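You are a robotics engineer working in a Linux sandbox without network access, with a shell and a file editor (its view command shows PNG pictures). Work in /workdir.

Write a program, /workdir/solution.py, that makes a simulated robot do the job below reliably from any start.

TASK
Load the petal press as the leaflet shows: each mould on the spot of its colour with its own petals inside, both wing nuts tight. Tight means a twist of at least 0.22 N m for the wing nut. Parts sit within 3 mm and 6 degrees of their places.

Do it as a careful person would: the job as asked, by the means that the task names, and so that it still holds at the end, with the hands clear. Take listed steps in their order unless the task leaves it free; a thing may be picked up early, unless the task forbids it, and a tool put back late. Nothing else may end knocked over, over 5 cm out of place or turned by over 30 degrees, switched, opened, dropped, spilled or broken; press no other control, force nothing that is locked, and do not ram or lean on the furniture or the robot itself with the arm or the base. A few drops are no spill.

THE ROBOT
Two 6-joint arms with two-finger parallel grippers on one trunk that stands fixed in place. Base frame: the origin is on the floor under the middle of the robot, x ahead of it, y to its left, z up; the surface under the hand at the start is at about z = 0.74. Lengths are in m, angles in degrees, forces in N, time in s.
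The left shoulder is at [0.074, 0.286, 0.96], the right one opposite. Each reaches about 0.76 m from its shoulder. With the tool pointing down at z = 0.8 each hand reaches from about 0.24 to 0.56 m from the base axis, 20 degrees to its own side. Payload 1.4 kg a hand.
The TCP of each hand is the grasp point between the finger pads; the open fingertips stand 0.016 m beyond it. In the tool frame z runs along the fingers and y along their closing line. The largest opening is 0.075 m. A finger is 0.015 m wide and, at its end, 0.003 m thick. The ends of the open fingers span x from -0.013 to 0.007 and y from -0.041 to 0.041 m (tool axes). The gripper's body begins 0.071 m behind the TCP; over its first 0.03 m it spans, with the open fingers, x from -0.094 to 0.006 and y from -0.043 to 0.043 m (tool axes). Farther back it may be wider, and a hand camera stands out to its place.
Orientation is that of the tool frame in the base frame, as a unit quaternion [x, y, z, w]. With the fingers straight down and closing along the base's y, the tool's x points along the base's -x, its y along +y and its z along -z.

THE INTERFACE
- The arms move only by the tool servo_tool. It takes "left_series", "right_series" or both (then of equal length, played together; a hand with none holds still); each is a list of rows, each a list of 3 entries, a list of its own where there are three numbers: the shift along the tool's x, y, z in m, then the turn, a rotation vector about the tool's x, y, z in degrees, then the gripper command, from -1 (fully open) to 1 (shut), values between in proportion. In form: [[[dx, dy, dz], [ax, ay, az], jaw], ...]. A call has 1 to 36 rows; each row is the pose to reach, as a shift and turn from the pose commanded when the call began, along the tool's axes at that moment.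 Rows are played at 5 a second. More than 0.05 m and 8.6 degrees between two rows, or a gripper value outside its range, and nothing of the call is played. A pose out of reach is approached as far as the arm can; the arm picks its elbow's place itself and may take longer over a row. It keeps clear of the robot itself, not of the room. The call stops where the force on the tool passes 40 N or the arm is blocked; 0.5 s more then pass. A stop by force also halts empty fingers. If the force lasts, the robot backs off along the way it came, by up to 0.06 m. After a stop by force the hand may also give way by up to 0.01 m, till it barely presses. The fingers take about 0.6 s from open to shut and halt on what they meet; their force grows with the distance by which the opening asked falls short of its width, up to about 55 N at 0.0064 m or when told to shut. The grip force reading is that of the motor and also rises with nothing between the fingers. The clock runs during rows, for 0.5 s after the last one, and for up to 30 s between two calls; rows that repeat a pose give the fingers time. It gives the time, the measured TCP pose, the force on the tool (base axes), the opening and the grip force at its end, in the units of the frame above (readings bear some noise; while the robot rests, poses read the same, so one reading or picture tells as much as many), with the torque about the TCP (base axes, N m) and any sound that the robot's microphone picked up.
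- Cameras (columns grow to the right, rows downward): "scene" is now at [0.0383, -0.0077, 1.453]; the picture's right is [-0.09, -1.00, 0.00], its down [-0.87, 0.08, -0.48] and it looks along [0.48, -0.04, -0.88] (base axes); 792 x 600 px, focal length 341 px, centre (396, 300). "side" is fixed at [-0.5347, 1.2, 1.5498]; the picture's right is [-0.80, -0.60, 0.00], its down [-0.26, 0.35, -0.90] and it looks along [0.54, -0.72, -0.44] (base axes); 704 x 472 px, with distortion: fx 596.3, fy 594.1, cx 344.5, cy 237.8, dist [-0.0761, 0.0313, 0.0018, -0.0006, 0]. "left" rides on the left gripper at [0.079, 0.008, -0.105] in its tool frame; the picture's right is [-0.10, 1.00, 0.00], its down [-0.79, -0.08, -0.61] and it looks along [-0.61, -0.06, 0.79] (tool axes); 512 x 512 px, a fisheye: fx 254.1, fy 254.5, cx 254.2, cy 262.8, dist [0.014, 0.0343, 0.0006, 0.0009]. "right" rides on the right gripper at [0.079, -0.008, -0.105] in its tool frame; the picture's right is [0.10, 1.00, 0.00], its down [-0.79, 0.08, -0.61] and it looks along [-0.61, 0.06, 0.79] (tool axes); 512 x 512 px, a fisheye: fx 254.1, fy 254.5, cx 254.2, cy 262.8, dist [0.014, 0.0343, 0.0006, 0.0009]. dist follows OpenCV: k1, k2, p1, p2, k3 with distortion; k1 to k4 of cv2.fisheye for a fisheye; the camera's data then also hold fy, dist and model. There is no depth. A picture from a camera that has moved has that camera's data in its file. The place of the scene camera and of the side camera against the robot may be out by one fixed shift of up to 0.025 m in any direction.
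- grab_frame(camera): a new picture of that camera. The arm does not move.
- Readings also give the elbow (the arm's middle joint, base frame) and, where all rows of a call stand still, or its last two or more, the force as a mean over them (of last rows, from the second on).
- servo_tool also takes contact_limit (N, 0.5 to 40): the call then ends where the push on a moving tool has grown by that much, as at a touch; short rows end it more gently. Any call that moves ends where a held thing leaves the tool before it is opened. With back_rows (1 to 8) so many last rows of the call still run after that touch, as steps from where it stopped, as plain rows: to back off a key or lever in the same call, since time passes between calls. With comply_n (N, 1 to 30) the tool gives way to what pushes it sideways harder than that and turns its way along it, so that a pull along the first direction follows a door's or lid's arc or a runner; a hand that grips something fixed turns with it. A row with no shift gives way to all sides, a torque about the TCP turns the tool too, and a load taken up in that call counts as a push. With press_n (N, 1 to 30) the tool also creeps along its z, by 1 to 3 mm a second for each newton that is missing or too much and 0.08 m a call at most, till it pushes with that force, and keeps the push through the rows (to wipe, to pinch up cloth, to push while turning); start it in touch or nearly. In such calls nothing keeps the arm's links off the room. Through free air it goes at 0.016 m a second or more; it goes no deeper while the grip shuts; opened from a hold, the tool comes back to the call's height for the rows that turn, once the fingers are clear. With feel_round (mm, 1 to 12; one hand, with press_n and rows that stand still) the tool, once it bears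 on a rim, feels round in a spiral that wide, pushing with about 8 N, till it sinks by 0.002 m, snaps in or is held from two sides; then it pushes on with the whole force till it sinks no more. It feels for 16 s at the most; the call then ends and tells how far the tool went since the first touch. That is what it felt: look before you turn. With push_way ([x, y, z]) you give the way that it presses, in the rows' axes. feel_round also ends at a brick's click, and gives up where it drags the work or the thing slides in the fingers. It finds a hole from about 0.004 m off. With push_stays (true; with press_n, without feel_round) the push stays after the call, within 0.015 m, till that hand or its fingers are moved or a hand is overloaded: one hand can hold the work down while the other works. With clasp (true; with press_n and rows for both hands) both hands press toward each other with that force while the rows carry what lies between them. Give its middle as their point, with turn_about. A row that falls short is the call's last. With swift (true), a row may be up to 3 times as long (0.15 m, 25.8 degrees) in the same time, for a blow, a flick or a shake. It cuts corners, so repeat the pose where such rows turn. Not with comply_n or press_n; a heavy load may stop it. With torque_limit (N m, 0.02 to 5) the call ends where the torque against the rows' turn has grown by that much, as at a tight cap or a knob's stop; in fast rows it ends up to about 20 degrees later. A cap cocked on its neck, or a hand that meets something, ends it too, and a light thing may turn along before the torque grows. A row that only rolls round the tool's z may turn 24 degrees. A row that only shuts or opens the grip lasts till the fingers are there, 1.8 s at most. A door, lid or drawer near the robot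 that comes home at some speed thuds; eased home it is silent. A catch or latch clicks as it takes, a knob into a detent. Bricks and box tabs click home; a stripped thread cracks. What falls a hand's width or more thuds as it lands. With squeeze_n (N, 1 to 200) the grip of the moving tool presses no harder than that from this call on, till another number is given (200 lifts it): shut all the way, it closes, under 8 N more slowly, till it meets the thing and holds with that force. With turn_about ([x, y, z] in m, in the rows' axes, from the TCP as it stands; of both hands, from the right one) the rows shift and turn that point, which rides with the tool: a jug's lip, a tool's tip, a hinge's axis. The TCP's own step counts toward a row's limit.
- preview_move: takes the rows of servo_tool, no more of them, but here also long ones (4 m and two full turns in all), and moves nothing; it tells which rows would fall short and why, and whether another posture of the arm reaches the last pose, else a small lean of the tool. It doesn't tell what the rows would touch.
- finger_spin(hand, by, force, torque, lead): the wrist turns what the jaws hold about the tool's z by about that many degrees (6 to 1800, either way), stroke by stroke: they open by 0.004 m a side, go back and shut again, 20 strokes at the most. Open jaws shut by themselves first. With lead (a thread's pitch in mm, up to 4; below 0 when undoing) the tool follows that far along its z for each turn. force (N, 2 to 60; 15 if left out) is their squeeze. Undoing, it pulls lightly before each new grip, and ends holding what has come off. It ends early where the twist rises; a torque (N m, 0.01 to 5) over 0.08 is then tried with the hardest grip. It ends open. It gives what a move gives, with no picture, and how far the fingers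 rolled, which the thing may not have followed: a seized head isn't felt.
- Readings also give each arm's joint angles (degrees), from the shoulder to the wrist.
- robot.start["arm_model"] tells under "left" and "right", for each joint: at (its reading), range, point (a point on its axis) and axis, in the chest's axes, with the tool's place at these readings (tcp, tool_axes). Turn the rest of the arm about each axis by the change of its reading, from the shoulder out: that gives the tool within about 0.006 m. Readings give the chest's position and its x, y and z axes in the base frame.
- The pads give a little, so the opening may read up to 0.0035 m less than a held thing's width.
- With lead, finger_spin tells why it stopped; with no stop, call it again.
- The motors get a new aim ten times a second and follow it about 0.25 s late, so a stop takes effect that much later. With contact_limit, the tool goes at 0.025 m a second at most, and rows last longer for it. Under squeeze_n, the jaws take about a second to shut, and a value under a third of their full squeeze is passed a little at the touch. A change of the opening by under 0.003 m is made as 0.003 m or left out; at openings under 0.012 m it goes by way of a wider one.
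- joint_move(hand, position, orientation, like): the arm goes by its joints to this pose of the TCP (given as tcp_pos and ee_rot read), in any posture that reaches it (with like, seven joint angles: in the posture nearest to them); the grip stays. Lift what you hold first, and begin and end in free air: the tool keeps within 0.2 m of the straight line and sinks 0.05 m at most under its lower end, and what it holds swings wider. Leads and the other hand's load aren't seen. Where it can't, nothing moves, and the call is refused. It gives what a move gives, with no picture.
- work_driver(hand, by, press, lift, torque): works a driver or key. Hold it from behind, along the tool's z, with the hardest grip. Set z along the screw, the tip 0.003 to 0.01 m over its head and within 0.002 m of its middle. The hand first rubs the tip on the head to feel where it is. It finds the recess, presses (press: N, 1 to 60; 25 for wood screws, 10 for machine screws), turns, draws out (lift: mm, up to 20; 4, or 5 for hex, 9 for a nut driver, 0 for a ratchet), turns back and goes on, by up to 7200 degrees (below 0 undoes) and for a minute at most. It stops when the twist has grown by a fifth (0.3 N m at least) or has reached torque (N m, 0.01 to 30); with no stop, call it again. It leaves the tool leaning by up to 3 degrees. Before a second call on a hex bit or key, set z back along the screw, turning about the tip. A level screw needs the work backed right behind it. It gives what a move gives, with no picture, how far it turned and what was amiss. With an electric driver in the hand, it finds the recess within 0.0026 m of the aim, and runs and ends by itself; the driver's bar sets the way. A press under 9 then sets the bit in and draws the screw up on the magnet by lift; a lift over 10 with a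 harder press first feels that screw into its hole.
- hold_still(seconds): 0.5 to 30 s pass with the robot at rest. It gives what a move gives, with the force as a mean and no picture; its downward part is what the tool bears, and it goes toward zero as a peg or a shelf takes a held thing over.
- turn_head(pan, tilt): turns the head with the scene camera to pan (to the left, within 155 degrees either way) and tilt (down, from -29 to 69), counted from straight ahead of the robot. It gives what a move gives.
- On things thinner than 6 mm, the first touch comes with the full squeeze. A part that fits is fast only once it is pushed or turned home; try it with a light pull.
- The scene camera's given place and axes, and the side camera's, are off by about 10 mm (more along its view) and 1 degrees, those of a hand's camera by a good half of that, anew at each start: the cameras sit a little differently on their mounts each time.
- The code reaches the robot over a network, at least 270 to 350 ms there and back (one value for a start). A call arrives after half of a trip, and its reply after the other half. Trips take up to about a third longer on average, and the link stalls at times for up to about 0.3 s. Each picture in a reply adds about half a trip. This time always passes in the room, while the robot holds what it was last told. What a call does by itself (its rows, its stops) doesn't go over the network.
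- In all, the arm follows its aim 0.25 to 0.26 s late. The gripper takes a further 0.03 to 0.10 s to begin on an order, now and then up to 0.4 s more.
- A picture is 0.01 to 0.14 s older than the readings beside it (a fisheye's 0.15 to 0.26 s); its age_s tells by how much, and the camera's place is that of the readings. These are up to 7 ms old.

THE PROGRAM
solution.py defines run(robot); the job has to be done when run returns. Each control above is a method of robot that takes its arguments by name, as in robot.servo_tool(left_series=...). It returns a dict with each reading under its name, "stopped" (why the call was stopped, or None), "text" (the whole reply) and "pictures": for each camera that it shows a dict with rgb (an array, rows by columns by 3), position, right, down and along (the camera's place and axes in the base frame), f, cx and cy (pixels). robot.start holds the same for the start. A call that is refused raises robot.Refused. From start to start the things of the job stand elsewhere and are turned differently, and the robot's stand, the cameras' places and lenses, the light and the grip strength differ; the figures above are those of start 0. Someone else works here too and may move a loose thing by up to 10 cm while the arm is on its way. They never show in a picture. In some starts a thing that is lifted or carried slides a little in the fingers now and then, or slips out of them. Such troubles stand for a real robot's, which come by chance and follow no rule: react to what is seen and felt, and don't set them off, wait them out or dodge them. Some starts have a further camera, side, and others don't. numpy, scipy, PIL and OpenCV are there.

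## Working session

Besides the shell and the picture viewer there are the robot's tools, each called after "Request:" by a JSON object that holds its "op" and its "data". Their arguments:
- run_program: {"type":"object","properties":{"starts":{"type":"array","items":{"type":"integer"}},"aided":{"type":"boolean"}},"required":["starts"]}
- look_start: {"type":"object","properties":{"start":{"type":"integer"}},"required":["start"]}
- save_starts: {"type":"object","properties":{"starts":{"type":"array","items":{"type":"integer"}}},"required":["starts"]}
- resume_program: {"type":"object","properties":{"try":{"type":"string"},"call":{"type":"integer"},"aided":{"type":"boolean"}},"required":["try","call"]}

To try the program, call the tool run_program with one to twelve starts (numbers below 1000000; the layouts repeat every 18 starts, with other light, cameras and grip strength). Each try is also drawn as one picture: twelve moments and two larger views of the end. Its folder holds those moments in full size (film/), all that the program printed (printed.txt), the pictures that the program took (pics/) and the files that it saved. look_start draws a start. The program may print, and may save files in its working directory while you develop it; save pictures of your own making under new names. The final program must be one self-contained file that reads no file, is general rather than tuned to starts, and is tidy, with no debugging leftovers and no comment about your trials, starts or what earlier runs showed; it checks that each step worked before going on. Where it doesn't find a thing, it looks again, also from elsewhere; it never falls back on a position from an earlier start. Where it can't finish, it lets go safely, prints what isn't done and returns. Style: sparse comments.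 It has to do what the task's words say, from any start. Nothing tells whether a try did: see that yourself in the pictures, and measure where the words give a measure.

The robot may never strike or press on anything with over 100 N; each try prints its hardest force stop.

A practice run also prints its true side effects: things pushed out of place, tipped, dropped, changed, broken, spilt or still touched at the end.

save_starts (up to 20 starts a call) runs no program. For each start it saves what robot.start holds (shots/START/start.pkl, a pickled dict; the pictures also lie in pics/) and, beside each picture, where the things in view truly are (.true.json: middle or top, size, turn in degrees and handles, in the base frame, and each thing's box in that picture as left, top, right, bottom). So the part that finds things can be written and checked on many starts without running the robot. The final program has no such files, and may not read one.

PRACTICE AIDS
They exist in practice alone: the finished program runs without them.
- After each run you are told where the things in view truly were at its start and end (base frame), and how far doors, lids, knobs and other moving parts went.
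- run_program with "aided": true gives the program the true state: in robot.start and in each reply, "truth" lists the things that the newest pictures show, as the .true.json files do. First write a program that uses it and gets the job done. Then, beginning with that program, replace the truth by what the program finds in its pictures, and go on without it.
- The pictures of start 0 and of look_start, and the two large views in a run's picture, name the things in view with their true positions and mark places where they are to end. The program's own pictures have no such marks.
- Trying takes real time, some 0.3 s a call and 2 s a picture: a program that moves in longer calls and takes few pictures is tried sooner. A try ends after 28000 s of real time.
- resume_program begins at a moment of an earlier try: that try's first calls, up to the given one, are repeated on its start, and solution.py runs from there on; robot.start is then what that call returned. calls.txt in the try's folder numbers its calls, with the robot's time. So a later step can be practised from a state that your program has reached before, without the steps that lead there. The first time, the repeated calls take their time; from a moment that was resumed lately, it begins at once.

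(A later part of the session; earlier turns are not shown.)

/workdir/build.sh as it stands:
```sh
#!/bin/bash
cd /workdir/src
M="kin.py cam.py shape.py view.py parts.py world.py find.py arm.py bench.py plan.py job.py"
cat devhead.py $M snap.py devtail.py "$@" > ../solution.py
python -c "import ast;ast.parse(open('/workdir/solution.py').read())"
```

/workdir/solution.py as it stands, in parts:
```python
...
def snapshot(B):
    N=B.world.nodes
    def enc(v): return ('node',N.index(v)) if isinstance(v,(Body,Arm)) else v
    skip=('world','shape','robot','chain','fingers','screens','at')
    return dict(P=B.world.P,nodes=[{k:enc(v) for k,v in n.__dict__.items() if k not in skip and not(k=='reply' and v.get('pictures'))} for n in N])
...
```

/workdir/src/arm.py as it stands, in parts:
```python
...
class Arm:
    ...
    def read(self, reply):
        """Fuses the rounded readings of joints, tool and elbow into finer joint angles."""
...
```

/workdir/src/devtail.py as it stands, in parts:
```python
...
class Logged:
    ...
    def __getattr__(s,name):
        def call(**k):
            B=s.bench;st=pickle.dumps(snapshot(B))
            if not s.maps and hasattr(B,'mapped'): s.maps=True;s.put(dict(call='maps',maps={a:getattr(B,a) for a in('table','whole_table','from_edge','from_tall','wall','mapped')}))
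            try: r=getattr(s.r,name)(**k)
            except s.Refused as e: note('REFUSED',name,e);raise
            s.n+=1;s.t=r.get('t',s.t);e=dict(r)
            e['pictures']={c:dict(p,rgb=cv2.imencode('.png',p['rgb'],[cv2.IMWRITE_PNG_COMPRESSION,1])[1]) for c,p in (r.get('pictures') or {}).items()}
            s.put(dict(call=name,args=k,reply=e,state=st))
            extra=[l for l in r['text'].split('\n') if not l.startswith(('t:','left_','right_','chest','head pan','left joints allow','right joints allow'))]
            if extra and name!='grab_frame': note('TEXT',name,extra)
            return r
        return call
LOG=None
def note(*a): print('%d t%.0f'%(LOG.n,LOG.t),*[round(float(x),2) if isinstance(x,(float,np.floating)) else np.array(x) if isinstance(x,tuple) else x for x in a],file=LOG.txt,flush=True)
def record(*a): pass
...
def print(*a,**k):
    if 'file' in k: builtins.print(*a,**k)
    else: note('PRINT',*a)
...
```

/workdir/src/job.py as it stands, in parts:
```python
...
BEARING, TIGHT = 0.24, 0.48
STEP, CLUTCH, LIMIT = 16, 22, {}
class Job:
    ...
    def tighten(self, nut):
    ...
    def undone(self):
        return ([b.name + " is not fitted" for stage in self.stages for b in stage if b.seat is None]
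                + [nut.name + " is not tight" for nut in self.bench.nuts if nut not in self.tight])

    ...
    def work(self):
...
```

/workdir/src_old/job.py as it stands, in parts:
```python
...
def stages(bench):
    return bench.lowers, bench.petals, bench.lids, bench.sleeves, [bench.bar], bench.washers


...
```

```bash
cd /workdir && cat src/shape.py src/view.py; cat lv.py sm.py
```

```text
# ---------------------------------------------------------------- shapes (built in mm, stored in m)

PAINTS = {
    "wood": (195, 162, 110), "beech": (212, 166, 102), "slate": (97, 103, 93), "white": (242, 236, 218),
    "blue": (84, 122, 172), "teal": (82, 146, 124), "yellow": (230, 190, 72), "orange": (230, 126, 62),
    "pink": (243, 152, 162), "purple": (178, 136, 202), "red": (180, 66, 72), "black": (57, 53, 46),
    "hole": (35, 32, 25), "steel": (175, 170, 158), "brass": (145, 100, 28),
}
PAINT = {name: i for i, name in enumerate(PAINTS)}
COLOURS = np.array(list(PAINTS.values()), np.float32)
SHINY = np.isin(np.arange(len(PAINTS)), [PAINT["steel"], PAINT["brass"]])


def circle(r, x=0.0, y=0.0, n=20):
    a = np.arange(n) * 2 * math.pi / n
    r = r * 2 / (1 + math.cos(math.pi / n))
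    return np.c_[x + r * np.cos(a), y + r * np.sin(a)]


def rectangle(x0, x1, y0, y1):
    return np.array([(x0, y0), (x1, y0), (x1, y1), (x0, y1)], float)


def mirrored(half):
    half = np.array(half, float)
    return np.r_[half, half[half[:, 0] > 0][::-1] * (-1, 1)]


def at(outline, z):
    return np.c_[outline, np.full(len(outline), float(z))]


def prism(outline, z0, z1):
    return np.r_[at(outline, z0), at(outline, z1)]


class Shape:
    """Convex solids and printed marks, with samples along every edge that a camera can see."""
    STEP, PLANES = 2.0 * MM, 24

    def __init__(self):
        self.solids, self.rows = [], []

    def line(self, a, b, sides, paints, smooth):
        n = max(1, round(norm(b - a) / self.STEP))
        for t in (np.arange(n) + 0.5) / n:
            self.rows.append(np.r_[a + t * (b - a), unit(b - a), *sides[0], *sides[1], paints, smooth])

    def solid(self, points, paint, seen=True):
        V = np.array(points, float) * MM
        hull = ConvexHull(V)
        E = hull.equations
        faces = E[np.sort(np.unique(E.round(4) + 0.0, axis=0, return_index=True)[1])]
        self.solids.append((faces, V[hull.vertices], PAINT[paint]))
        for i, near in enumerate(hull.neighbors if seen else ()):
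            for k, j in enumerate(near):
                fold = E[i, :3] @ E[j, :3]
                if j > i and fold < 0.9995:
                    a, b = V[np.delete(hull.simplices[i], k)]
                    sides = []
                    for f, g in ((E[i], E[j]), (E[j], E[i])):
                        inward = unit(f[:3] * fold - g[:3])
                        span = ((V[abs(V @ f[:3] + f[3]) < 1e-6] - a) @ inward).max()
                        sides.append((f[:3], inward * span))
                    self.line(a, b, sides, (PAINT[paint],) * 2, fold > 0.85)
        return self

    def mark(self, outline, z, paint, ground, up=1):
        V = at(outline, z) * MM
        for a, b in zip(V, np.roll(V, -1, 0)):
            inward = np.cross(UP, unit(b - a)) * 10 * MM
            self.line(a, b, [(up * UP, inward), (up * UP, -inward)], (PAINT[paint], PAINT[ground]), False)
        return self

    def done(self):
        size = max(self.PLANES, *(len(s[0]) for s in self.solids))
        self.planes = np.array([np.resize(s[0], (size, 4)) for s in self.solids])
        self.paints = np.array([s[2] for s in self.solids])
        self.centres = np.array([(s[1].min(0) + s[1].max(0)) / 2 for s in self.solids])
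        self.radii = np.array([norm(s[1] - c).max() for s, c in zip(self.solids, self.centres)])
        self.corners = np.concatenate([s[1] for s in self.solids])
        self.middle = (self.corners.min(0) + self.corners.max(0)) / 2
        self.radius = norm(self.corners - self.middle).max()
        rows = np.array(self.rows).reshape(-1, 21)
        keep = np.ones(len(rows), bool)
        for n, s in ((rows[:, 6:9], rows[:, 9:12]), (rows[:, 12:15], rows[:, 15:18])):
            keep &= self.gap(rows[:, :3] + 0.1 * MM * (n + unit(s))) > 0
        self.rows = rows[keep]
        self.rank = np.arange(len(self.rows)) * 0.618034 % 1
        return self

    def gap(self, P):
        """A lower bound on the distance of points from the shape, negative inside it."""
        return np.min([(P @ s[0][:, :3].T + s[0][:, 3]).max(-1) for s in self.solids], 0)


def shade(normal):
    return 0.62 + 0.38 * np.clip(normal[:, 2:], -0.3, 1)


def hue(colour):
    c = np.log(np.asarray(colour, np.float32) + 8)
    return c[..., 0] - c[..., 1], c[..., 1] - c[..., 2], c[..., 0] * 0.4 + c[..., 1] * 0.6


def likeness(colour, paint):
    """Whether colours could be these paints in any light, from 0 to 1; shadows are warmer."""
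    seen, wanted = hue(colour), hue(COLOURS[paint])
    slack = np.where(SHINY[paint] | (paint == PAINT["hole"]), 9, 0.24 + 0.2 * np.hypot(*wanted[:2])).astype(np.float32)
    off = (np.square(seen[0] - wanted[0] - 0.03) + np.square(seen[1] - wanted[1] - 0.05)) / slack ** 2
    return 1 / (1 + off * off * off)


def sample(image, uv):
    flat_uv = np.ascontiguousarray(uv, np.float32).reshape(len(uv), -1, 2)
    out = cv2.remap(image, flat_uv, None, cv2.INTER_LINEAR, borderMode=cv2.BORDER_REPLICATE)
    return out.reshape(uv.shape[:-1] + image.shape[2:])


def cast(eye, points, things):
    """First solid on each ray from the eye: its range as a share of the point's, its paint and its normal."""
    d = points - eye
    n = len(d)
    reach, paint, normal = np.full(n, np.inf), np.full(n, PAINT["wood"]), np.tile(UP, (n, 1))
    centres = np.concatenate([apply(T, s.centres) for s, T in things]) - eye
    radii = np.concatenate([s.radii for s, _ in things])
    along = unit(d) @ centres.T
    ray, solid = np.nonzero(((centres ** 2).sum(1) - along ** 2 < radii ** 2) & (along > -radii))
    if not len(ray):
        return reach, paint, normal
    N = np.concatenate([s.planes[..., :3] @ T[:3, :3].T for s, T in things]).astype(np.float32)
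    height = np.concatenate([s.planes @ np.r_[apply(inv(T), eye), 1] for s, T in things]).astype(np.float32)
    rate = (N[solid] @ d[ray, :, None].astype(np.float32))[..., 0] + np.float32(1e-12)
    t = -height[solid] / rate
    enter = np.where(rate < 0, t, 0)
    face, first = enter.argmax(1), enter.max(1)
    hits = np.nonzero((first > 0) & (first < np.where(rate > 0, t, np.inf).min(1)))[0]
    hits = hits[np.argsort(-first[hits])]
    reach[ray[hits]] = first[hits]
    paint[ray[hits]] = np.concatenate([s.paints for s, _ in things])[solid[hits]]
    normal[ray[hits]] = N[solid[hits], face[hits]]
    return reach, paint, normal


class Edges:
    """Visible edge samples: owner, place and direction on the owner, and a filter matched to the colour step."""

    def __init__(self, **fields):
        self.__dict__.update(fields)

    def __len__(self):
        return len(self.owner)

    def __getitem__(self, keep):
        return Edges(**{k: v[keep] for k, v in self.__dict__.items()})


class View:
    DIMMEST = 0.4
    SWELL = 8.0

    def __init__(self, picture):
        self.lens = Lens(picture)
        self.pose = camera_pose(picture)
        self.image = cv2.GaussianBlur(picture["rgb"].astype(np.float32), (0, 0), 0.6)
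        self.balance()

    def balance(self):
        """Scales the colours so that the table top has its standard colour."""
        w, h = self.lens.size
        uv = np.stack(np.meshgrid(np.arange(4, w, 6), np.arange(4, h, 6)), -1).reshape(-1, 2)
        c = self.image[uv[:, 1], uv[:, 0]] + 1
        P = self.on_plane(uv, TABLE)
        rg, gb = np.log(c[:, 0] / c[:, 1]), np.log(c[:, 1] / c[:, 2])
        wood = (c[:, 0] > 80) & (rg > 0.04) & (rg < 0.4) & (gb > 0.18) & (gb < 0.75)
        wood &= (abs(P[:, 0] - 0.45) < 0.25) & (abs(P[:, 1]) < 0.8)
        if wood.sum() > 30:
            self.image *= COLOURS[PAINT["wood"]] / np.median(c[wood], 0)

    def pixels(self, P):
        return self.lens.project(apply(inv(self.pose), P))

    def on_plane(self, uv, z):
        d = self.lens.rays(uv) @ self.pose[:3, :3].T
        return self.pose[:3, 3] + d * (z - self.pose[2, 3]) / np.minimum(d[..., 2:], -1e-3)

    def edges(self, things, others=(), spacing=4.0):
        eye = self.pose[:3, 3]
        parts = []
        for i, (shape, T) in enumerate(things):
            rows = shape.rows
            sight = apply(inv(T), eye) - rows[:, :3]
            scale = self.lens.f[0] / norm(sight)
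            sight = unit(sight)
            one, two = (rows[:, 6:9] * sight).sum(1) > 0, (rows[:, 12:15] * sight).sum(1) > 0
            across = np.cross(rows[:, 3:6], sight)
            dense = shape.STEP * scale * norm(across) / spacing
            keep = np.where(rows[:, 20] > 0, one ^ two, one | two) & (shape.rank < dense)
            rows, one, two = rows[keep], one[keep], two[keep]
            across = unit(across[keep]) * scale[keep, None]
            rows[~one, 6:20] = rows[~one][:, [*range(12, 18), *range(6, 12), 19, 18]]
            width, width2 = (rows[:, 9:12] * across).sum(1), (rows[:, 15:18] * across).sum(1)
            both = one & two
            thin = np.where(both, np.minimum(abs(width), abs(width2)), abs(width)) < 2.5
            thin &= rows[:, 20] == 0
            D = rows[:, 3:6] * np.sign(width)[:, None]
            N1, N2 = rows[:, 6:9] @ T[:3, :3].T, rows[:, 12:15] @ T[:3, :3].T
            part = np.c_[np.full(len(rows), i), rows[:, :3], D, apply(T, rows[:, :3]), N1, N2, rows[:, 18:20],
                         both, thin]
            parts.append(part[~(both & thin)])
        A = np.concatenate(parts)
        A = A[self.lens.shows(self.pixels(A[:, 7:10])) & (A[:, 9] > TABLE - 3 * MM)]
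        P, N1, N2, both = A[:, 7:10], A[:, 10:13], A[:, 13:16], A[:, 18] > 0
        reach, behind, normal = cast(eye, P + 0.3 * MM * unit(N1 + N2), [*things, *others])
        inner, outer = A[:, 16].astype(int), np.where(both, A[:, 17], behind).astype(int)
        a, b = COLOURS[inner] * shade(N1), COLOURS[outer] * shade(np.where(both[:, None], N2, normal))
        spread = 900 * np.eye(3) + 0.04 * (a[:, :, None] * a[:, None] + b[:, :, None] * b[:, None])
        match = np.linalg.solve(spread, (b - a)[..., None])[..., 0]
        match /= np.maximum((match * (b - a)).sum(1), 1e-9)[:, None]
        shiny = SHINY[inner] | SHINY[outer]
        foot = ~both & (N2[:, 2] < -0.7) & ((P[:, 2] < TABLE + 2 * MM) | (reach < 1.02))
        weight = np.where(A[:, 19] > 0, 0.4, 1) * np.where(foot, 0.4, 1) * np.where(inner == outer, 0.6, 1)
        light, dark = a.sum(1) ** 2, b.sum(1) ** 2
        found = Edges(glare=0.25 * (light - dark) / (light + dark) * ~shiny,
                      owner=A[:, 0].astype(int), P=A[:, 1:4], D=A[:, 4:7], match=match.astype(np.float32),
                      shiny=shiny, weight=weight, inner=inner, outer=outer, level=(a + b).sum(1).astype(np.float32))
        return found[(reach > 1) & (shiny | (norm(b - a) > 25))]

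    def place(self, edges, poses):
        """World points, pixels, image normals, and the shift along each normal per unit of world shift."""
        T = np.asarray(poses)[edges.owner]
        P = np.einsum("nij,nj->ni", T[:, :3, :3], edges.P) + T[:, :3, 3]
        uv, J = self.lens.slopes(apply(inv(self.pose), P))
        J = J @ self.pose[:3, :3].T
        t = unit(np.einsum("nij,nj->ni", J, np.einsum("nij,nj->ni", T[:, :3, :3], edges.D)))
        return P, uv, np.c_[t[:, 1], -t[:, 0]], J

    def response(self, edges, uv, normal, span):
        """How much the picture looks like each expected step, every half pixel along its normal."""
        s = np.arange(-span - 2, span + 1.01, 0.5)
        c = sample(self.image, uv[:, None] + s[None, :, None] * normal[:, None])
        own, c = likeness(c[:, :-6], edges.inner[:, None]), c[:, 2:]
        step = c[:, 4:] - c[:, :-4]
        r = 1.5 * (step @ edges.match[:, :, None])[..., 0]
        r[edges.shiny] = norm(step[edges.shiny]) / 70
        return s[4:-2], r / np.clip((c[:, 4:] + c[:, :-4]).sum(-1) / edges.level[:, None], self.DIMMEST, 1), own

    def peaks(self, edges, uv, normal, span, count=4):
        s, r, own = self.response(edges, uv, normal, span)
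        a, b, c = r[:, :-4], r[:, 2:-2], r[:, 4:]
        top = (b > r[:, 1:-3]) & (b >= r[:, 3:-1]) & (b > 0.2)
        where = s[2:-2] + np.clip(0.5 * (a - c) / np.minimum(a - 2 * b + c, -1e-6), -0.5, 0.5)
        where -= edges.glare[:, None]
        strength = np.where(top, np.minimum(b, 0.8) / 0.8 * own[:, 2:-2], 0)
        best = np.argsort(-strength * (1 - 0.3 * abs(where) / span), 1)[:, :count]
        return np.take_along_axis(where, best, 1), np.take_along_axis(strength, best, 1)

    def contrast(self, edges, uv, normal, gap=1.8):
        """How well each sample fits at pixels uv (trials x samples x 2), from 0 to 1."""
        a, b = sample(self.image, uv - gap * normal), sample(self.image, uv + gap * normal)
        r = np.einsum("hnc,nc->hn", b - a, edges.match)
        r[:, edges.shiny] = norm((b - a)[:, edges.shiny]) / 70
        r /= np.clip(np.einsum("hnc->hn", a + b) / edges.level, self.DIMMEST, 1)
        return np.clip(r, 0, 0.8) / 0.8 * (likeness(a, edges.inner) if self.lens.k is not None else 1)

    def sweep(self, edges, poses, about, trials, gap=1.8):
        """Mean fit for each small trial twist of the things about a point."""
        P, uv, normal, J = self.place(edges, poses)
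        G = np.concatenate([J, np.cross((P - about)[:, None], J)], 2).astype(np.float32)
        moved = uv.astype(np.float32) + (trials.astype(np.float32) @ G.reshape(-1, 6).T).reshape(len(trials), -1, 2)
        return self.contrast(edges, moved, normal.astype(np.float32), gap) @ edges.weight / edges.weight.sum()

    def fit(self, edges, model, links, info, x, windows=(3, 2, 1.4, 1, 0.8, 0.7)):
        """Robust edge fit. model(x) gives the camera's and the things' poses, links their twists per unit of x.
        Each outline may swell or shrink a little, as blur and glare make it do."""
        for stage in (windows[:3], windows[3:]):
            self.pose, poses = model(x)
            P, uv, normal, J = self.place(edges, poses)
            where, strength = self.peaks(edges, uv, normal, 2 * stage[0] + 1)
            g = np.einsum("ni,nij->nj", normal, J)
            G = np.c_[g, np.cross(P - self.pose[:3, 3], g)]
            groups = []
            for i in np.unique(edges.owner):
                B = links[i + 1].copy()
                B[:3] += np.cross(B[3:].T, self.pose[:3, 3] - poses[i][:3, 3]).T
                groups.append((edges.owner == i, B - links[0]))
            moved, outline = np.zeros(len(edges)), edges.inner != edges.outer
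            for window in stage:
                like = strength * np.exp(-0.5 * ((where - moved[:, None]) / window) ** 2)
                total = like.sum(1) + 1e-9
                target = (like * where).sum(1) / total
                w = edges.weight * total / (total + 0.25) / max(window, 0.8) ** 2
                H, b = info.copy(), -info @ x
                swell = w * outline / (np.bincount(edges.owner, w * outline)[edges.owner] + self.SWELL)
                for m, B in groups:
                    GW = G[m].T * w[m]
                    GW -= np.outer(GW @ outline[m], swell[m])
                    H += B.T @ (GW @ G[m]) @ B
                    b += B.T @ (GW @ target[m])
                step = np.linalg.solve(H, b)
                for m, B in groups:
                    moved[m] = G[m] @ (B @ step)
                    moved[m] += outline[m] * np.clip(swell[m] @ (target - moved)[m], -0.6, 0.6)
            x = x + step
        self.pose = model(x)[0]
        return x, H, (strength * (abs(where - moved[:, None]) < 1.0)).max(1) > 0.35


def grid(*axes):
    return np.stack(np.meshgrid(*axes, indexing="ij"), -1).reshape(-1, len(axes))


def span(limit, step):
    n = int(math.ceil(limit / step - 0.3))
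    return np.arange(-n, n + 1) * step
"""lv.py run n1 n2 ... [o] [c=x0,y0,x1,y1] [s=scale] [k=cols] : pictures of a log (o: overlay of the state after it)"""
from dev import *
import dev
exec(open('/workdir/src/snap.py').read())
class Fake:
    def grab_frame(self,camera): return dict(pictures={camera:self.pic})
from idx import Log
def opening(run):
    L=Log(run);R=Fake();R.start=L['start']['reply'];job=Job(R);R.job=job
    return L,R,job.bench,L['maps']['maps'] if 'maps' in L else {}
def state(L,B,maps,n):
    while 'state' not in L[n]: n+=1
    restore(B,pickle.loads(L[n]['state']),maps)
def notes(run,word): return [(int(l.split()[0]),l.strip()) for l in open(f'/workdir/runs/{run}/notes.txt') if word in l and l[0].isdigit()]
def runs(k): return sorted([r.split('/')[-1] for r in glob.glob(f'/workdir/runs/{k}_*')],key=lambda r:int(r.split('start')[1]))
def pic(e):
    c,p=list(e['reply']['pictures'].items())[0];return c,dict(p,rgb=cv2.imdecode(p['rgb'],1))
if __name__=='__main__':
    A=sys.argv[2:];O=dict(a.split('=') for a in A if '=' in a);L,R,B,maps=opening(sys.argv[1]);ims=[]
    crop=eval(O.get('c','110,130,400,390'));s=int(O.get('s',2))
    for n in [int(a) for a in A if a.isdigit()]:
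        while L[n]['call']!='grab_frame': n+=1
        c,p=pic(L[n]);v=View(p)
        if 'o' in A and n+1 in L:
            restore(B,pickle.loads(L[n+1]['state']),maps);a=B.arms[c=='right'];v.pose=(B.head if c=='scene' else a.camera).pose()
            m=draw(v,solids(B.parts),[] if c=='scene' else [(sh,nd.pose()) for sh,nd in a.screens],s,crop)
        else:
            m=cv2.resize((255*np.clip(p['rgb'][crop[1]:crop[3],crop[0]:crop[2],::-1]/255,0,1)**float(O.get('g',.8))).astype('uint8'),None,fx=s,fy=s,interpolation=cv2.INTER_CUBIC)
        m=np.ascontiguousarray(m);cv2.putText(m,'%d %s'%(n,c),(5,18),0,0.6,(0,255,255),2);ims.append(m)
    mont(ims,O.get('f','a.png'),int(O.get('k',min(3,len(ims)))),1,flip=False)
"""short story of runs: sm.py 009 [starts]"""
import sys,glob,re
def ab(n):
    for a,b in(('lower mould','M'),(' petals','P'),(' lid','L'),('clamp bar','BAR'),('sleeve ','S'),('washer ','W'),('nut ','N'),('white','w'),('blue','b'),('teal','t'),('yellow','y'),('pink','w'),('red','b'),('orange','t'),('purple','y'),(' M','M')): n=n.replace(a,b)
    return n
runs=sorted(glob.glob(f'runs/{sys.argv[1]}_start*'),key=lambda r:int(r.split('start')[1]))
for r in runs:
    s=r.split('start')[1]
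    if sys.argv[2:] and s not in sys.argv[2:]: continue
    o=[];last=None
    for l in open(r+'/notes.txt'):
        m=re.match(r'(\d+) t(\d+) (\w+) ?(.*)',l)
        if not m: continue
        n,t,k,x=m.groups()
        if k=='PLAN':
            g=re.match(r'(.*) (left|right) (\S+) (\S+) (\S+) (\w+)',x);o.append(' |%s %s:%s%s%s%s '%(n,ab(g[1]),g[2][0],g[3],'x'*(g[4]=='44.0'),'>'*(g[6]=='False')))
        elif k=='PECK': o.append('.')
        elif k=='THREAD': o.append('T%.0f'%float(x))
        elif k=='RESULT':
            if 'True False' in x: o.append(' BAD'+re.search(r'\[.*\]',x)[0].replace('  ',' '))
        elif k=='PRINT':
            x=ab(re.sub(r'stopped: stopped in row.*hand\):|; the comm.*|the |is |where it was','',x))[:60]
            if x!=last or o[-1]not in('+',' <%s>'%x): o.append(' <%s>'%x)
            else: o.append('+')
            last=x
        elif k in('STIRRED','TWISTED','WRENCH','RAMP','FOUND','DONE'): o.append(' %s:%s %s'%(n,k,re.sub(r' +',' ',x)[:34]))
        elif k=='Traceback': o.append(' CRASH')
    print('==',s,'t',t,''.join(o))
```

```bash
cd /workdir && python - <<'E'
s=open('src/devtail.py').read()
s=s.replace("B=s.bench;st=pickle.dumps(snapshot(B))","if s.t>CAP: raise SystemError('time cap')\n            B=s.bench;st=pickle.dumps(snapshot(B))").replace("hasattr(B,'mapped')","B.mapped is not None").replace("LOG=None\n","LOG=None;CAP=2400\n")
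open('src/devtail.py','w').write(s)
E
cat > src/x2.py <<'E'
def main(job):
    global TIGHT,STEP,LIMIT,CAP,BEARING
    s=int(os.getcwd().split('start')[-1]);CAP=1300;job.PATIENCE=5
    job.stages=job.stages[3:]
    if s%2: STEP,LIMIT=200,dict(torque_limit=0.12)
    job.work()
    if s%3==0:
        for n in list(job.tight)[:1]:
            for TIGHT in(.7,1.0,1.4):
                note('RAMP',TIGHT);job.tighten(n)
    builtins.print(job.undone(),'t',round(LOG.t))
E
./build.sh x2.py
```

```text
(no output)
```

Request:
{"op": "run_program", "data": {"starts": [0,3,5,8,9,10], "aided": true}}

```text
start 0: the program ran to its end; ended at 975 s after 484 calls; force stops 0; side effects: none; picture: runs/011_start0/film.png
truly, at the start (base frame, m): petal press base middle [0.415, -0.099, 0.782], turned -89.0 degrees; white lower mould middle [0.468, 0.199, 0.753], turned -45.0 degrees; cosmos petal stack middle [0.421, -0.358, 0.759], turned -82.0 degrees; white mould lid middle [0.557, 0.192, 0.747], turned -143.0 degrees; blue lower mould middle [0.431, 0.101, 0.753], turned 27.0 degrees; rose petal stack middle [0.438, -0.46, 0.759], turned -82.0 degrees; blue mould lid middle [0.388, 0.358, 0.747], turned -47.0 degrees; teal lower mould middle [0.494, 0.293, 0.753], turned 92.0 degrees; poppy petal stack middle [0.415, -0.306, 0.759], turned -82.0 degrees; teal mould lid middle [0.373, 0.212, 0.747], turned -62.0 degrees; yellow lower mould middle [0.338, 0.122, 0.753], turned -98.0 degrees; lily petal stack middle [0.429, -0.409, 0.759], turned -82.0 degrees; yellow mould lid middle [0.313, 0.347, 0.747], turned -3.0 degrees; clamp bar middle [0.333, -0.123, 0.747], turned -90.0 degrees; stop sleeve middle [0.279, -0.285, 0.757], turned 20.0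 degrees; thick washer middle [0.326, -0.309, 0.743], turned -65.0 degrees
truly, at the end (base frame, m): petal press base middle [0.415, -0.099, 0.782], turned -89.0 degrees; white lower mould middle [0.468, 0.199, 0.753], turned -45.0 degrees; cosmos petal stack middle [0.421, -0.358, 0.759], turned -82.0 degrees; white mould lid middle [0.557, 0.192, 0.747], turned -143.0 degrees; blue lower mould middle [0.431, 0.101, 0.753], turned 27.0 degrees; rose petal stack middle [0.438, -0.46, 0.759], turned -82.0 degrees; blue mould lid middle [0.388, 0.358, 0.747], turned -47.0 degrees; teal lower mould middle [0.494, 0.293, 0.753], turned 92.0 degrees; poppy petal stack middle [0.415, -0.306, 0.759], turned -82.0 degrees; teal mould lid middle [0.373, 0.212, 0.747], turned -62.0 degrees; yellow lower mould middle [0.338, 0.122, 0.753], turned -98.0 degrees; lily petal stack middle [0.429, -0.409, 0.759], turned -82.0 degrees; yellow mould lid middle [0.313, 0.347, 0.747], turned -3.0 degrees; clamp bar middle [0.415, -0.099, 0.797], turned -89.0 degrees; stop sleeve middle [0.418, -0.224, 0.773], turned 68.0 degrees; thick washer middle [0.417, -0.223, 0.807], turned -140.0 degrees
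['nut 1 is not tight', 'nut 2 is not tight'] t 975
real 1159 cpu 43 calls 484

start 3: the program ran to its end; ended at 1179 s after 426 calls; force stops 0; side effects: none; picture: runs/011_start3/film.png
truly, at the start (base frame, m): petal press base middle [0.4, -0.15, 0.782], turned -90.0 degrees; white lower mould middle [0.487, 0.3, 0.753], turned 155.0 degrees; cosmos petal stack middle [0.303, -0.422, 0.759], turned -74.0 degrees; white mould lid middle [0.29, -0.231, 0.747], turned -20.0 degrees; blue lower mould middle [0.4, 0.035, 0.753], turned -94.0 degrees; rose petal stack middle [0.333, -0.522, 0.759], turned -74.0 degrees; blue mould lid middle [0.34, 0.298, 0.747], turned -76.0 degrees; teal lower mould middle [0.44, 0.214, 0.753], turned 158.0 degrees; poppy petal stack middle [0.291, -0.372, 0.759], turned -74.0 degrees; teal mould lid middle [0.495, 0.114, 0.747], turned -153.0 degrees; yellow lower mould middle [0.387, 0.136, 0.753], turned -88.0 degrees; lily petal stack middle [0.318, -0.472, 0.759], turned -74.0 degrees; yellow mould lid middle [0.308, 0.088, 0.747], turned -140.0 degrees; clamp bar middle [0.234, 0.021, 0.747], turned -90.0 degrees; stop sleeve middle [0.315, -0.154, 0.757], turned -32.0 degrees; thick washer middle [0.218, -0.474, 0.743], turned 43.0 degrees
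truly, at the end (base frame, m): petal press base middle [0.4, -0.15, 0.782], turned -90.0 degrees; white lower mould middle [0.487, 0.3, 0.753], turned 155.0 degrees; cosmos petal stack middle [0.303, -0.422, 0.759], turned -74.0 degrees; white mould lid middle [0.29, -0.231, 0.747], turned -20.0 degrees; blue lower mould middle [0.4, 0.035, 0.753], turned -94.0 degrees; rose petal stack middle [0.333, -0.522, 0.759], turned -74.0 degrees; blue mould lid middle [0.34, 0.298, 0.747], turned -76.0 degrees; teal lower mould middle [0.44, 0.214, 0.753], turned 158.0 degrees; poppy petal stack middle [0.291, -0.372, 0.759], turned -74.0 degrees; teal mould lid middle [0.495, 0.114, 0.747], turned -153.0 degrees; yellow lower mould middle [0.387, 0.136, 0.753], turned -88.0 degrees; lily petal stack middle [0.318, -0.472, 0.759], turned -74.0 degrees; yellow mould lid middle [0.308, 0.088, 0.747], turned -140.0 degrees; clamp bar middle [0.399, -0.151, 0.797], turned -90.0 degrees; stop sleeve middle [0.399, -0.274, 0.773], turned -19.0 degrees; thick washer middle [0.4, -0.027, 0.806], turned 103.0 degrees
Traceback (most recent call last):
  File "solution.py", line 2047, in run
    try: main(job)
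         ~~~~^^^^^
  File "solution.py", line 2060, in main
    note('RAMP',TIGHT);job.tighten(n)
                       ~~~~~~~~~~~^^^
  File "solution.py", line 1874, in tighten
    self.grasp(arm, nut, grip, CLUTCH)
    ~~~~~~~~~~^^^^^^^^^^^^^^^^^^^^^^^^
  File "solution.py", line 1673, in grasp
    self.sight(arm, body)
    ~~~~~~~~~~^^^^^^^^^^^
  File "solution.py", line 1654, in sight
    raise Trouble(body.name + " is not as it was")
<run_path>.Trouble: nut 2 is not as it was

real 1319 cpu 45 calls 426

start 5: the program ran to its end; ended at 1140 s after 457 calls; force stops 0; side effects: none; picture: runs/011_start5/film.png
truly, at the start (base frame, m): petal press base middle [0.522, -0.111, 0.782], turned -89.0 degrees; white lower mould middle [0.593, 0.345, 0.753], turned -50.0 degrees; cosmos petal stack middle [0.544, -0.394, 0.759], turned -95.0 degrees; white mould lid middle [0.42, 0.062, 0.747], turned -78.0 degrees; blue lower mould middle [0.573, 0.193, 0.753], turned -179.0 degrees; rose petal stack middle [0.537, -0.498, 0.759], turned -95.0 degrees; blue mould lid middle [0.392, 0.239, 0.747], turned -67.0 degrees; teal lower mould middle [0.48, 0.28, 0.753], turned -115.0 degrees; poppy petal stack middle [0.55, -0.342, 0.759], turned -95.0 degrees; teal mould lid middle [0.417, 0.153, 0.747], turned 37.0 degrees; yellow lower mould middle [0.664, 0.195, 0.753], turned 137.0 degrees; lily petal stack middle [0.541, -0.446, 0.759], turned -95.0 degrees; yellow mould lid middle [0.554, 0.096, 0.747], turned 86.0 degrees; clamp bar middle [0.431, -0.145, 0.747], turned -89.0 degrees; stop sleeve middle [0.379, -0.097, 0.757], turned -51.0 degrees; thick washer middle [0.394, -0.332, 0.743], turned -6.0 degrees
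truly, at the end (base frame, m): petal press base middle [0.521, -0.111, 0.782], turned -89.0 degrees; white lower mould middle [0.593, 0.345, 0.753], turned -50.0 degrees; cosmos petal stack middle [0.544, -0.394, 0.759], turned -95.0 degrees; white mould lid middle [0.42, 0.062, 0.747], turned -78.0 degrees; blue lower mould middle [0.573, 0.193, 0.753], turned -179.0 degrees; rose petal stack middle [0.537, -0.498, 0.759], turned -95.0 degrees; blue mould lid middle [0.392, 0.239, 0.747], turned -67.0 degrees; teal lower mould middle [0.48, 0.28, 0.753], turned -115.0 degrees; poppy petal stack middle [0.55, -0.342, 0.759], turned -95.0 degrees; teal mould lid middle [0.417, 0.153, 0.747], turned 37.0 degrees; yellow lower mould middle [0.664, 0.195, 0.753], turned 137.0 degrees; lily petal stack middle [0.541, -0.446, 0.759], turned -95.0 degrees; yellow mould lid middle [0.554, 0.096, 0.747], turned 86.0 degrees; clamp bar middle [0.521, -0.111, 0.797], turned -90.0 degrees; stop sleeve middle [0.521, 0.013, 0.773], turned -50.0 degrees; thick washer middle [0.522, -0.235, 0.806], turned -7.0 degrees
['nut 1 is not tight'] t 1139
real 1300 cpu 46 calls 457

start 8: the program ran to its end; ended at 1303 s after 617 calls; force stops 0; side effects: none; picture: runs/011_start8/film.png
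truly, at the start (base frame, m): petal press base middle [0.414, -0.002, 0.782], turned -89.0 degrees; white lower mould middle [0.306, 0.244, 0.753], turned 177.0 degrees; cosmos petal stack middle [0.396, -0.289, 0.759], turned -91.0 degrees; white mould lid middle [0.312, 0.138, 0.747], turned 98.0 degrees; blue lower mould middle [0.387, 0.227, 0.753], turned 149.0 degrees; rose petal stack middle [0.396, -0.393, 0.759], turned -91.0 degrees; blue mould lid middle [0.24, 0.404, 0.747], turned 92.0 degrees; teal lower mould middle [0.535, 0.334, 0.753], turned -46.0 degrees; poppy petal stack middle [0.398, -0.237, 0.759], turned -91.0 degrees; teal mould lid middle [0.234, 0.177, 0.747], turned 34.0 degrees; yellow lower mould middle [0.497, 0.232, 0.753], turned 48.0 degrees; lily petal stack middle [0.396, -0.341, 0.759], turned -91.0 degrees; yellow mould lid middle [0.403, 0.365, 0.747], turned 153.0 degrees; clamp bar middle [0.274, -0.059, 0.747], turned -91.0 degrees; stop sleeve middle [0.55, -0.4, 0.757], turned 26.0 degrees; thick washer middle [0.319, -0.267, 0.743], turned -4.0 degrees
truly, at the end (base frame, m): petal press base middle [0.413, -0.002, 0.782], turned -89.0 degrees; white lower mould middle [0.306, 0.244, 0.753], turned 177.0 degrees; cosmos petal stack middle [0.396, -0.289, 0.759], turned -91.0 degrees; white mould lid middle [0.312, 0.138, 0.747], turned 98.0 degrees; blue lower mould middle [0.387, 0.227, 0.753], turned 149.0 degrees; rose petal stack middle [0.396, -0.393, 0.759], turned -91.0 degrees; blue mould lid middle [0.24, 0.404, 0.747], turned 92.0 degrees; teal lower mould middle [0.535, 0.334, 0.753], turned -46.0 degrees; poppy petal stack middle [0.398, -0.237, 0.759], turned -91.0 degrees; teal mould lid middle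 [0.234, 0.177, 0.747], turned 34.0 degrees; yellow lower mould middle [0.497, 0.232, 0.753], turned 48.0 degrees; lily petal stack middle [0.396, -0.341, 0.759], turned -91.0 degrees; yellow mould lid middle [0.403, 0.365, 0.747], turned 153.0 degrees; clamp bar middle [0.413, -0.002, 0.797], turned -89.0 degrees; stop sleeve middle [0.412, 0.122, 0.773], turned -47.0 degrees; thick washer middle [0.414, -0.126, 0.807], turned 101.0 degrees
~~~^^^^^^^^^^^^^^^^^^^^^^^^^^^^^^^^^^^^^^^^^^^^^^
  File "solution.py", line 1126, in glide
    self.play(path + [path[-1] + self.strain(path[-1], T[:3, 3], f) for f in np.linspace(0, press, 2 + int(press))])
    ~~~~~~~~~^^^^^^^^^^^^^^^^^^^^^^^^^^^^^^^^^^^^^^^^^^^^^^^^^^^^^^^^^^^^^^^^^^^^^^^^^^^^^^^^^^^^^^^^^^^^^^^^^^^^^^^
  File "solution.py", line 1110, in play
    reply = self.robot.servo_tool(**{self.name + "_series": rows}, **options)
  File "solution.py", line 2025, in call
    if s.t>CAP: raise SystemError('time cap')
                ^^^^^^^^^^^^^^^^^^^^^^^^^^^^^
SystemError: time cap

real 1474 cpu 51 calls 617

start 9: the program ran to its end; ended at 1245 s after 435 calls; force stops 0; side effects: none; picture: runs/011_start9/film.png
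truly, at the start (base frame, m): petal press base middle [0.404, 0.013, 0.782], turned -89.0 degrees; white lower mould middle [0.388, 0.298, 0.753], turned 87.0 degrees; cosmos petal stack middle [0.405, -0.274, 0.759], turned -90.0 degrees; white mould lid middle [0.29, 0.187, 0.747], turned 117.0 degrees; blue lower mould middle [0.398, 0.224, 0.753], turned 116.0 degrees; rose petal stack middle [0.407, -0.378, 0.759], turned -90.0 degrees; blue mould lid middle [0.296, 0.444, 0.747], turned 143.0 degrees; teal lower mould middle [0.41, 0.455, 0.753], turned -33.0 degrees; poppy petal stack middle [0.407, -0.222, 0.759], turned -90.0 degrees; teal mould lid middle [0.291, 0.267, 0.747], turned -80.0 degrees; yellow lower mould middle [0.472, 0.361, 0.753], turned 162.0 degrees; lily petal stack middle [0.406, -0.326, 0.759], turned -90.0 degrees; yellow mould lid middle [0.266, 0.346, 0.747], turned -94.0 degrees; clamp bar middle [0.271, -0.019, 0.747], turned -93.0 degrees; stop sleeve middle [0.347, -0.314, 0.757], turned -96.0 degrees; thick washer middle [0.291, -0.308, 0.743], turned -59.0 degrees
truly, at the end (base frame, m): petal press base middle [0.404, 0.013, 0.782], turned -90.0 degrees; white lower mould middle [0.388, 0.298, 0.753], turned 87.0 degrees; cosmos petal stack middle [0.405, -0.274, 0.759], turned -90.0 degrees; white mould lid middle [0.29, 0.187, 0.747], turned 117.0 degrees; blue lower mould middle [0.398, 0.224, 0.753], turned 116.0 degrees; rose petal stack middle [0.407, -0.378, 0.759], turned -90.0 degrees; blue mould lid middle [0.296, 0.444, 0.747], turned 143.0 degrees; teal lower mould middle [0.41, 0.455, 0.753], turned -33.0 degrees; poppy petal stack middle [0.407, -0.222, 0.759], turned -90.0 degrees; teal mould lid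 middle [0.291, 0.267, 0.747], turned -80.0 degrees; yellow lower mould middle [0.472, 0.361, 0.753], turned 162.0 degrees; lily petal stack middle [0.406, -0.326, 0.759], turned -90.0 degrees; yellow mould lid middle [0.266, 0.346, 0.747], turned -94.0 degrees; clamp bar middle [0.404, 0.012, 0.797], turned -90.0 degrees; stop sleeve middle [0.405, -0.111, 0.773], turned -22.0 degrees; thick washer middle [0.404, -0.111, 0.806], turned 51.0 degrees
Traceback (most recent call last):
  File "solution.py", line 2047, in run
    try: main(job)
         ~~~~^^^^^
  File "solution.py", line 2060, in main
    note('RAMP',TIGHT);job.tighten(n)
                       ~~~~~~~~~~~^^^
  File "solution.py", line 1874, in tighten
    self.grasp(arm, nut, grip, CLUTCH)
    ~~~~~~~~~~^^^^^^^^^^^^^^^^^^^^^^^^
  File "solution.py", line 1673, in grasp
    self.sight(arm, body)
    ~~~~~~~~~~^^^^^^^^^^^
  File "solution.py", line 1654, in sight
    raise Trouble(body.name + " is not as it was")
<run_path>.Trouble: nut 2 is not as it was

real 1407 cpu 48 calls 435

start 10: the program ran to its end; ended at 588 s after 261 calls; force stops 0; side effects: none; picture: runs/011_start10/film.png
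truly, at the start (base frame, m): petal press base middle [0.474, -0.161, 0.782], turned -87.0 degrees; white lower mould middle [0.503, 0.151, 0.753], turned -89.0 degrees; cosmos petal stack middle [0.493, -0.41, 0.759], turned -93.0 degrees; white mould lid middle [0.636, 0.148, 0.747], turned -154.0 degrees; blue lower mould middle [0.477, 0.052, 0.753], turned -103.0 degrees; rose petal stack middle [0.49, -0.514, 0.759], turned -93.0 degrees; blue mould lid middle [0.619, 0.255, 0.747], turned -154.0 degrees; teal lower mould middle [0.443, 0.3, 0.753], turned 29.0 degrees; poppy petal stack middle [0.497, -0.358, 0.759], turned -93.0 degrees; teal mould lid middle [0.369, 0.103, 0.747], turned -68.0 degrees; yellow lower mould middle [0.415, 0.183, 0.753], turned 3.0 degrees; lily petal stack middle [0.491, -0.462, 0.759], turned -93.0 degrees; yellow mould lid middle [0.335, 0.202, 0.747], turned 90.0 degrees; clamp bar middle [0.348, -0.144, 0.747], turned -95.0 degrees; stop sleeve middle [0.388, -0.511, 0.757], turned 95.0 degrees; thick washer middle [0.409, -0.555, 0.743], turned -166.0 degrees
truly, at the end (base frame, m): petal press base middle [0.474, -0.161, 0.782], turned -87.0 degrees; white lower mould middle [0.503, 0.151, 0.753], turned -89.0 degrees; cosmos petal stack middle [0.493, -0.41, 0.759], turned -93.0 degrees; white mould lid middle [0.636, 0.148, 0.747], turned -154.0 degrees; blue lower mould middle [0.477, 0.052, 0.753], turned -103.0 degrees; rose petal stack middle [0.49, -0.514, 0.759], turned -93.0 degrees; blue mould lid middle [0.619, 0.255, 0.747], turned -154.0 degrees; teal lower mould middle [0.443, 0.3, 0.753], turned 29.0 degrees; poppy petal stack middle [0.497, -0.358, 0.759], turned -93.0 degrees; teal mould lid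 middle [0.369, 0.103, 0.747], turned -68.0 degrees; yellow lower mould middle [0.415, 0.183, 0.753], turned 3.0 degrees; lily petal stack middle [0.491, -0.462, 0.759], turned -93.0 degrees; yellow mould lid middle [0.335, 0.202, 0.747], turned 90.0 degrees; clamp bar middle [0.475, -0.161, 0.797], turned -87.0 degrees; stop sleeve middle [0.481, -0.285, 0.773], turned 145.0 degrees; thick washer middle [0.468, -0.038, 0.807], turned -81.0 degrees
['nut 1 is not tight', 'nut 2 is not tight'] t 587
real 708 cpu 40 calls 261
```

```bash
cd /workdir; sed -i "s/'STIRRED','TWISTED',/'STIRRED',/; s/(' petals','P')/(' petal stack','P')/" sm.py; python sm.py 011; for s in 0 3; do echo == $s; grep -E "WRENCH|TWISTED|LIMIT|RAMP|PRINT" runs/011_start$s/notes.txt | cut -c1-150; done
```

```text
== 0 t 975  |17 S2:r0 .. |39 S1:r0 .. |61 BAR:r0 .. |82 W2:r0 .. |102 W1:r0 .. |122 N1:r0 ..T5 |156 N2:r39>  |175 N2:l0 .T8 197:WRENCH left 15.0 -132.5 57.5 <N2 not as it was> 462:WRENCH left 15.0 -132.5 57.5 <N2 not as it was> 467:WRENCH left 15.0 -132.5 57.5 <N2 not as it was> 472:WRENCH left 15.0 -132.5 57.5 <N2 not as it was> 477:WRENCH left 15.0 -132.5 57.5 <N2 not as it was> <Not done: N1 not tight; N2 not tight>
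== 3 t 1178  |17 S2:r0 .. |39 S1:r0 ... |69 BAR:r0 .. |93 W2:r-10 .. |113 W1:r-20 .. |133 N1:r0 .T5 |157 N2:r8 .T8 178:WRENCH right 15.0 -92.5 97.5 282:WRENCH left 15.0 -137.5 52.5 <The press loaded and tight.> 420:RAMP 0.7 420:WRENCH right 15.0 -92.5 97.5 CRASH
== 5 t 1139  |17 S2:l-10 .. |47 S1:r0 .. |69 BAR:r0 .. |94 W1:r0 .. |117 W2:l-10 .. |142 N2:r0 .T9 |167 N1:r34 ..T8 195:WRENCH right 15.0 -87.5 102.5 319:WRENCH left 28.0 -100.0 40.0 <N1 not as it was> 439:WRENCH left 28.0 -100.0 40.0 <N1 not as it was> 443:WRENCH left 28.0 -100.0 40.0 <N1 not as it was> 447:WRENCH left 28.0 -100.0 40.0 <N1 not as it was> 451:WRENCH left 28.0 -100.0 40.0 <N1 not as it was> <Not done: N1 not tight>
== 8 t 1303  |17 S1:r0 ... |43 S2:r-36 .. |69 BAR:r0 .. |90 W2:r0 .. |110 W1:r-10 .. |130 N1:r34 .T7 |154 N2:r0>  |170 N2:l0 .T7 192:WRENCH left 15.0 -127.5 62.5 428:WRENCH right 15.0 -70.0 120.0 CRASH
== 9 t 1244  |17 S2:l-20 .. |41 S1:r0 .. |63 BAR:l0 .. |88 W1:r0 ... |114 W2:r-28 .. |136 N1:r0 .T7 |163 N2:r39 ...T8 192:WRENCH left 15.0 -122.5 67.5 312:WRENCH right 15.0 -67.5 122.5 <The press loaded and tight.> 429:RAMP 0.7 429:WRENCH left 15.0 -122.5 67.5 CRASH
== 10 t 587  |17 S1:r0 .. |42 S2:r-20 .. |74 BAR:r0 .. |95 W2:r0 ... |123 W1:r0 .. |152 N1:r44 ..T8 |184 N2:r-28>  <grip on N2 failed> |198 N2:r-28>  |218 N2:r0 .T8 239:WRENCH right 15.0 -57.5 132.5 <things have moved near N2> 243:WRENCH right 15.0 -57.5 132.5 <things have moved near N2> 247:WRENCH right 15.0 -57.5 132.5 <things have moved near N2> 251:WRENCH right 15.0 -57.5 132.5 <things have moved near N2> 255:WRENCH right 15.0 -57.5 132.5 <things have moved near N2> <Not done: N1 not tight; N2 not tight>
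== 0
197 t460 WRENCH left 15.0 -132.5 57.5
217 t495 TWISTED 114.52 False (-124.7 0.2 75.9 y-55.7 t0.1) slip -1.95 0.8 (413.7 -99.4 -0.0 y-88.7 t0.1)
235 t528 TWISTED 178.03 False (-124.7 0.2 75.4 y125.8 t0.2) slip -0.74 0.83 (413.7 -99.5 -0.0 y-88.7 t0.1)
259 t570 TWISTED 179.48 False (-124.6 0.1 74.7 y-55.7 t0.0) slip -1.92 0.8 (413.7 -99.6 -0.0 y-88.8 t0.1)
280 t607 TWISTED 178.1 False (-124.6 0.1 74.1 y124.3 t0.0) slip -1.81 0.82 (413.4 -99.9 -0.0 y-88.8 t0.1)
304 t649 TWISTED 177.32 False (-124.6 0.1 73.5 y-55.2 t0.2) slip -1.95 0.88 (413.1 -99.8 -0.0 y-88.8 t0.1)
325 t687 TWISTED 179.02 False (-124.6 0.1 73.0 y125.3 t0.2) slip -0.66 0.8 (413.1 -99.7 0.0 y-88.8 t0.1)
349 t729 TWISTED 178.39 False (-124.6 0.0 72.3 y-55.4 t0.4) slip -1.86 0.82 (412.9 -100.1 0.0 y-88.9 t0.0)
370 t766 TWISTED 177.46 False (-124.6 0.0 71.8 y125.7 t0.3) slip -1.06 0.74 (413.1 -100.1 0.0 y-88.8 t0.0)
391 t804 TWISTED 179.14 False (-124.6 0.0 71.2 y-55.4 t0.7) slip -1.67 0.8 (412.9 -100.1 0.0 y-88.9 t0.0)
409 t836 TWISTED 178.13 False (-124.6 0.0 70.4 y124.4 t1.2) slip -1.9 0.78 (412.8 -100.1 0.0 y-88.9 t0.0)
430 t873 TWISTED 177.67 False (-124.6 0.0 69.9 y-56.2 t3.5) slip -2.55 0.83 (412.9 -100.1 0.0 y-88.9 t0.0)
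451 t910 TWISTED 177.6 False (-124.6 0.0 69.3 y126.8 t10.3) slip 0.63 0.87 (412.8 -100.1 0.0 y-88.9 t0.0)
460 t930 PRINT nut 2 is not as it was
462 t933 WRENCH left 15.0 -132.5 57.5
465 t938 PRINT nut 2 is not as it was
467 t942 WRENCH left 15.0 -132.5 57.5
470 t947 PRINT nut 2 is not as it was
472 t951 WRENCH left 15.0 -132.5 57.5
475 t956 PRINT nut 2 is not as it was
477 t960 WRENCH left 15.0 -132.5 57.5
480 t965 PRINT nut 2 is not as it was
484 t975 PRINT Not done: nut 1 is not tight; nut 2 is not tight
== 3
178 t428 WRENCH right 15.0 -92.5 97.5
188 t452 TWISTED 133.12 False (124.4 0.1 75.7 y-12.7 t0.1) slip -0.62 0.66 (401.7 -155.8 -0.0 y-90.5 t0.0)
195 t477 TWISTED 179.21 False (124.2 0.1 74.9 y168.2 t0.1) slip -0.28 0.69 (401.6 -155.8 -0.0 y-90.6 t0.0)
202 t502 TWISTED 180.23 False (124.2 0.1 74.2 y-14.6 t0.2) slip -2.47 0.66 (401.5 -155.9 -0.0 y-90.5 t0.0)
209 t527 TWISTED 176.91 False (124.1 0.1 73.7 y167.5 t0.3) slip -1.09 0.71 (401.3 -156.0 -0.0 y-90.6 t0.0)
216 t552 TWISTED 179.45 False (124.1 0.1 73.0 y-14.0 t0.3) slip -1.88 0.74 (401.4 -156.2 -0.0 y-90.7 t0.0)
226 t582 TWISTED 177.84 False (124.1 0.1 72.4 y167.2 t0.4) slip -1.28 0.67 (401.5 -156.5 -0.0 y-90.8 t0.0)
233 t607 TWISTED 178.78 False (124.2 0.2 71.8 y-12.7 t0.6) slip -1.01 0.74 (401.5 -156.4 -0.0 y-90.8 t0.0)
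240 t632 TWISTED 178.86 False (124.2 0.2 71.1 y168.6 t0.6) slip 0.25 0.64 (401.3 -156.2 -0.0 y-90.7 t0.0)
247 t658 TWISTED 180.5 False (124.3 0.1 70.5 y-13.9 t0.7) slip -1.49 0.67 (401.4 -156.4 -0.0 y-90.8 t0.0)
254 t683 TWISTED 177.67 False (124.2 0.1 69.8 y167.6 t0.8) slip -0.61 0.66 (401.3 -156.2 -0.0 y-90.7 t0.0)
261 t708 TWISTED 179.3 False (124.2 0.1 69.3 y-13.1 t0.9) slip -1.3 0.75 (401.3 -156.0 -0.0 y-90.6 t0.0)
268 t734 TWISTED 178.82 False (124.2 0.1 68.7 y171.3 t0.9) slip 3.22 0.71 (401.3 -156.1 -0.0 y-90.7 t0.0)
273 t752 LIMIT 37.07 [0.17, 0.01, -0.12]
275 t755 LIMIT 43.66 [-0.02, -0.15, -0.03]
281 t762 TWISTED 51.66 True (124.2 0.1 68.6 y119.5 t0.9) slip -0.03 0.38 (402.1 -155.8 -0.0 y-90.7 t0.0)
282 t765 WRENCH left 15.0 -137.5 52.5
296 t805 TWISTED 190.01 False (-124.2 0.0 75.5 y-33.9 t0.0) slip 5.48 0.54 (401.8 -156.5 -0.0 y-90.6 t0.0)
303 t831 TWISTED 189.99 False (-124.4 0.0 74.9 y155.2 t0.2) slip 19.32 0.7 (401.9 -156.5 0.0 y-90.6 t0.0)
313 t857 TWISTED 112.82 False (-124.5 0.1 74.9 y46.3 t0.2) slip 3.36 0.74 (401.6 -156.7 0.0 y-90.7 t0.0)
320 t882 TWISTED 183.07 False (-124.5 0.1 74.4 y-137.8 t0.2) slip -0.51 0.81 (401.8 -156.6 0.0 y-90.7 t0.0)
330 t912 TWISTED 179.46 False (-124.5 0.0 73.8 y44.5 t0.3) slip 1.66 0.73 (401.6 -156.6 0.0 y-90.7 t0.0)
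337 t936 TWISTED 181.29 False (-124.5 0.1 73.3 y-140.1 t0.3) slip -2.65 0.82 (401.4 -156.5 0.0 y-90.7 t0.0)
350 t971 TWISTED 177.29 False (-124.4 -0.1 72.6 y45.8 t0.7) slip 2.47 0.81 (401.1 -156.5 0.0 y-90.7 t0.0)
357 t996 TWISTED 182.5 False (-124.4 -0.1 72.1 y-138.7 t0.7) slip -1.35 0.7 (401.1 -156.5 0.0 y-90.7 t0.0)
367 t1024 TWISTED 178.12 False (-124.5 -0.1 71.5 y45.9 t0.9) slip 2.43 0.72 (401.2 -156.5 0.1 y-90.7 t0.0)
383 t1063 TWISTED 181.28 False (-124.4 -0.2 70.9 y-136.9 t1.2) slip -0.48 0.72 (401.1 -156.4 0.1 y-90.7 t0.0)
393 t1092 TWISTED 180.38 False (-124.4 -0.2 70.3 y44.0 t1.4) slip 0.73 0.77 (401.2 -156.3 0.1 y-90.7 t0.0)
400 t1117 TWISTED 180.69 False (-124.4 -0.2 69.7 y-135.7 t1.8) slip 1.02 0.77 (401.1 -156.4 0.1 y-90.7 t0.1)
405 t1135 LIMIT 21.68 [0.03, 0.11, -0.11]
407 t1139 LIMIT 75.62 [0.29, -0.13, -0.03]
409 t1143 LIMIT 123.12 [-0.12, 0.12, 0.03]
417 t1152 TWISTED 135.12 True (-124.4 -0.3 69.3 y95.6 t2.8) slip 6.4 0.46 (401.6 -155.8 0.1 y-90.6 t0.1)
420 t1162 PRINT The press is loaded and tight.
420 t1162 RAMP 0.7
420 t1162 WRENCH right 15.0 -92.5 97.5
    note('RAMP',TIGHT);job.tighten(n)
```

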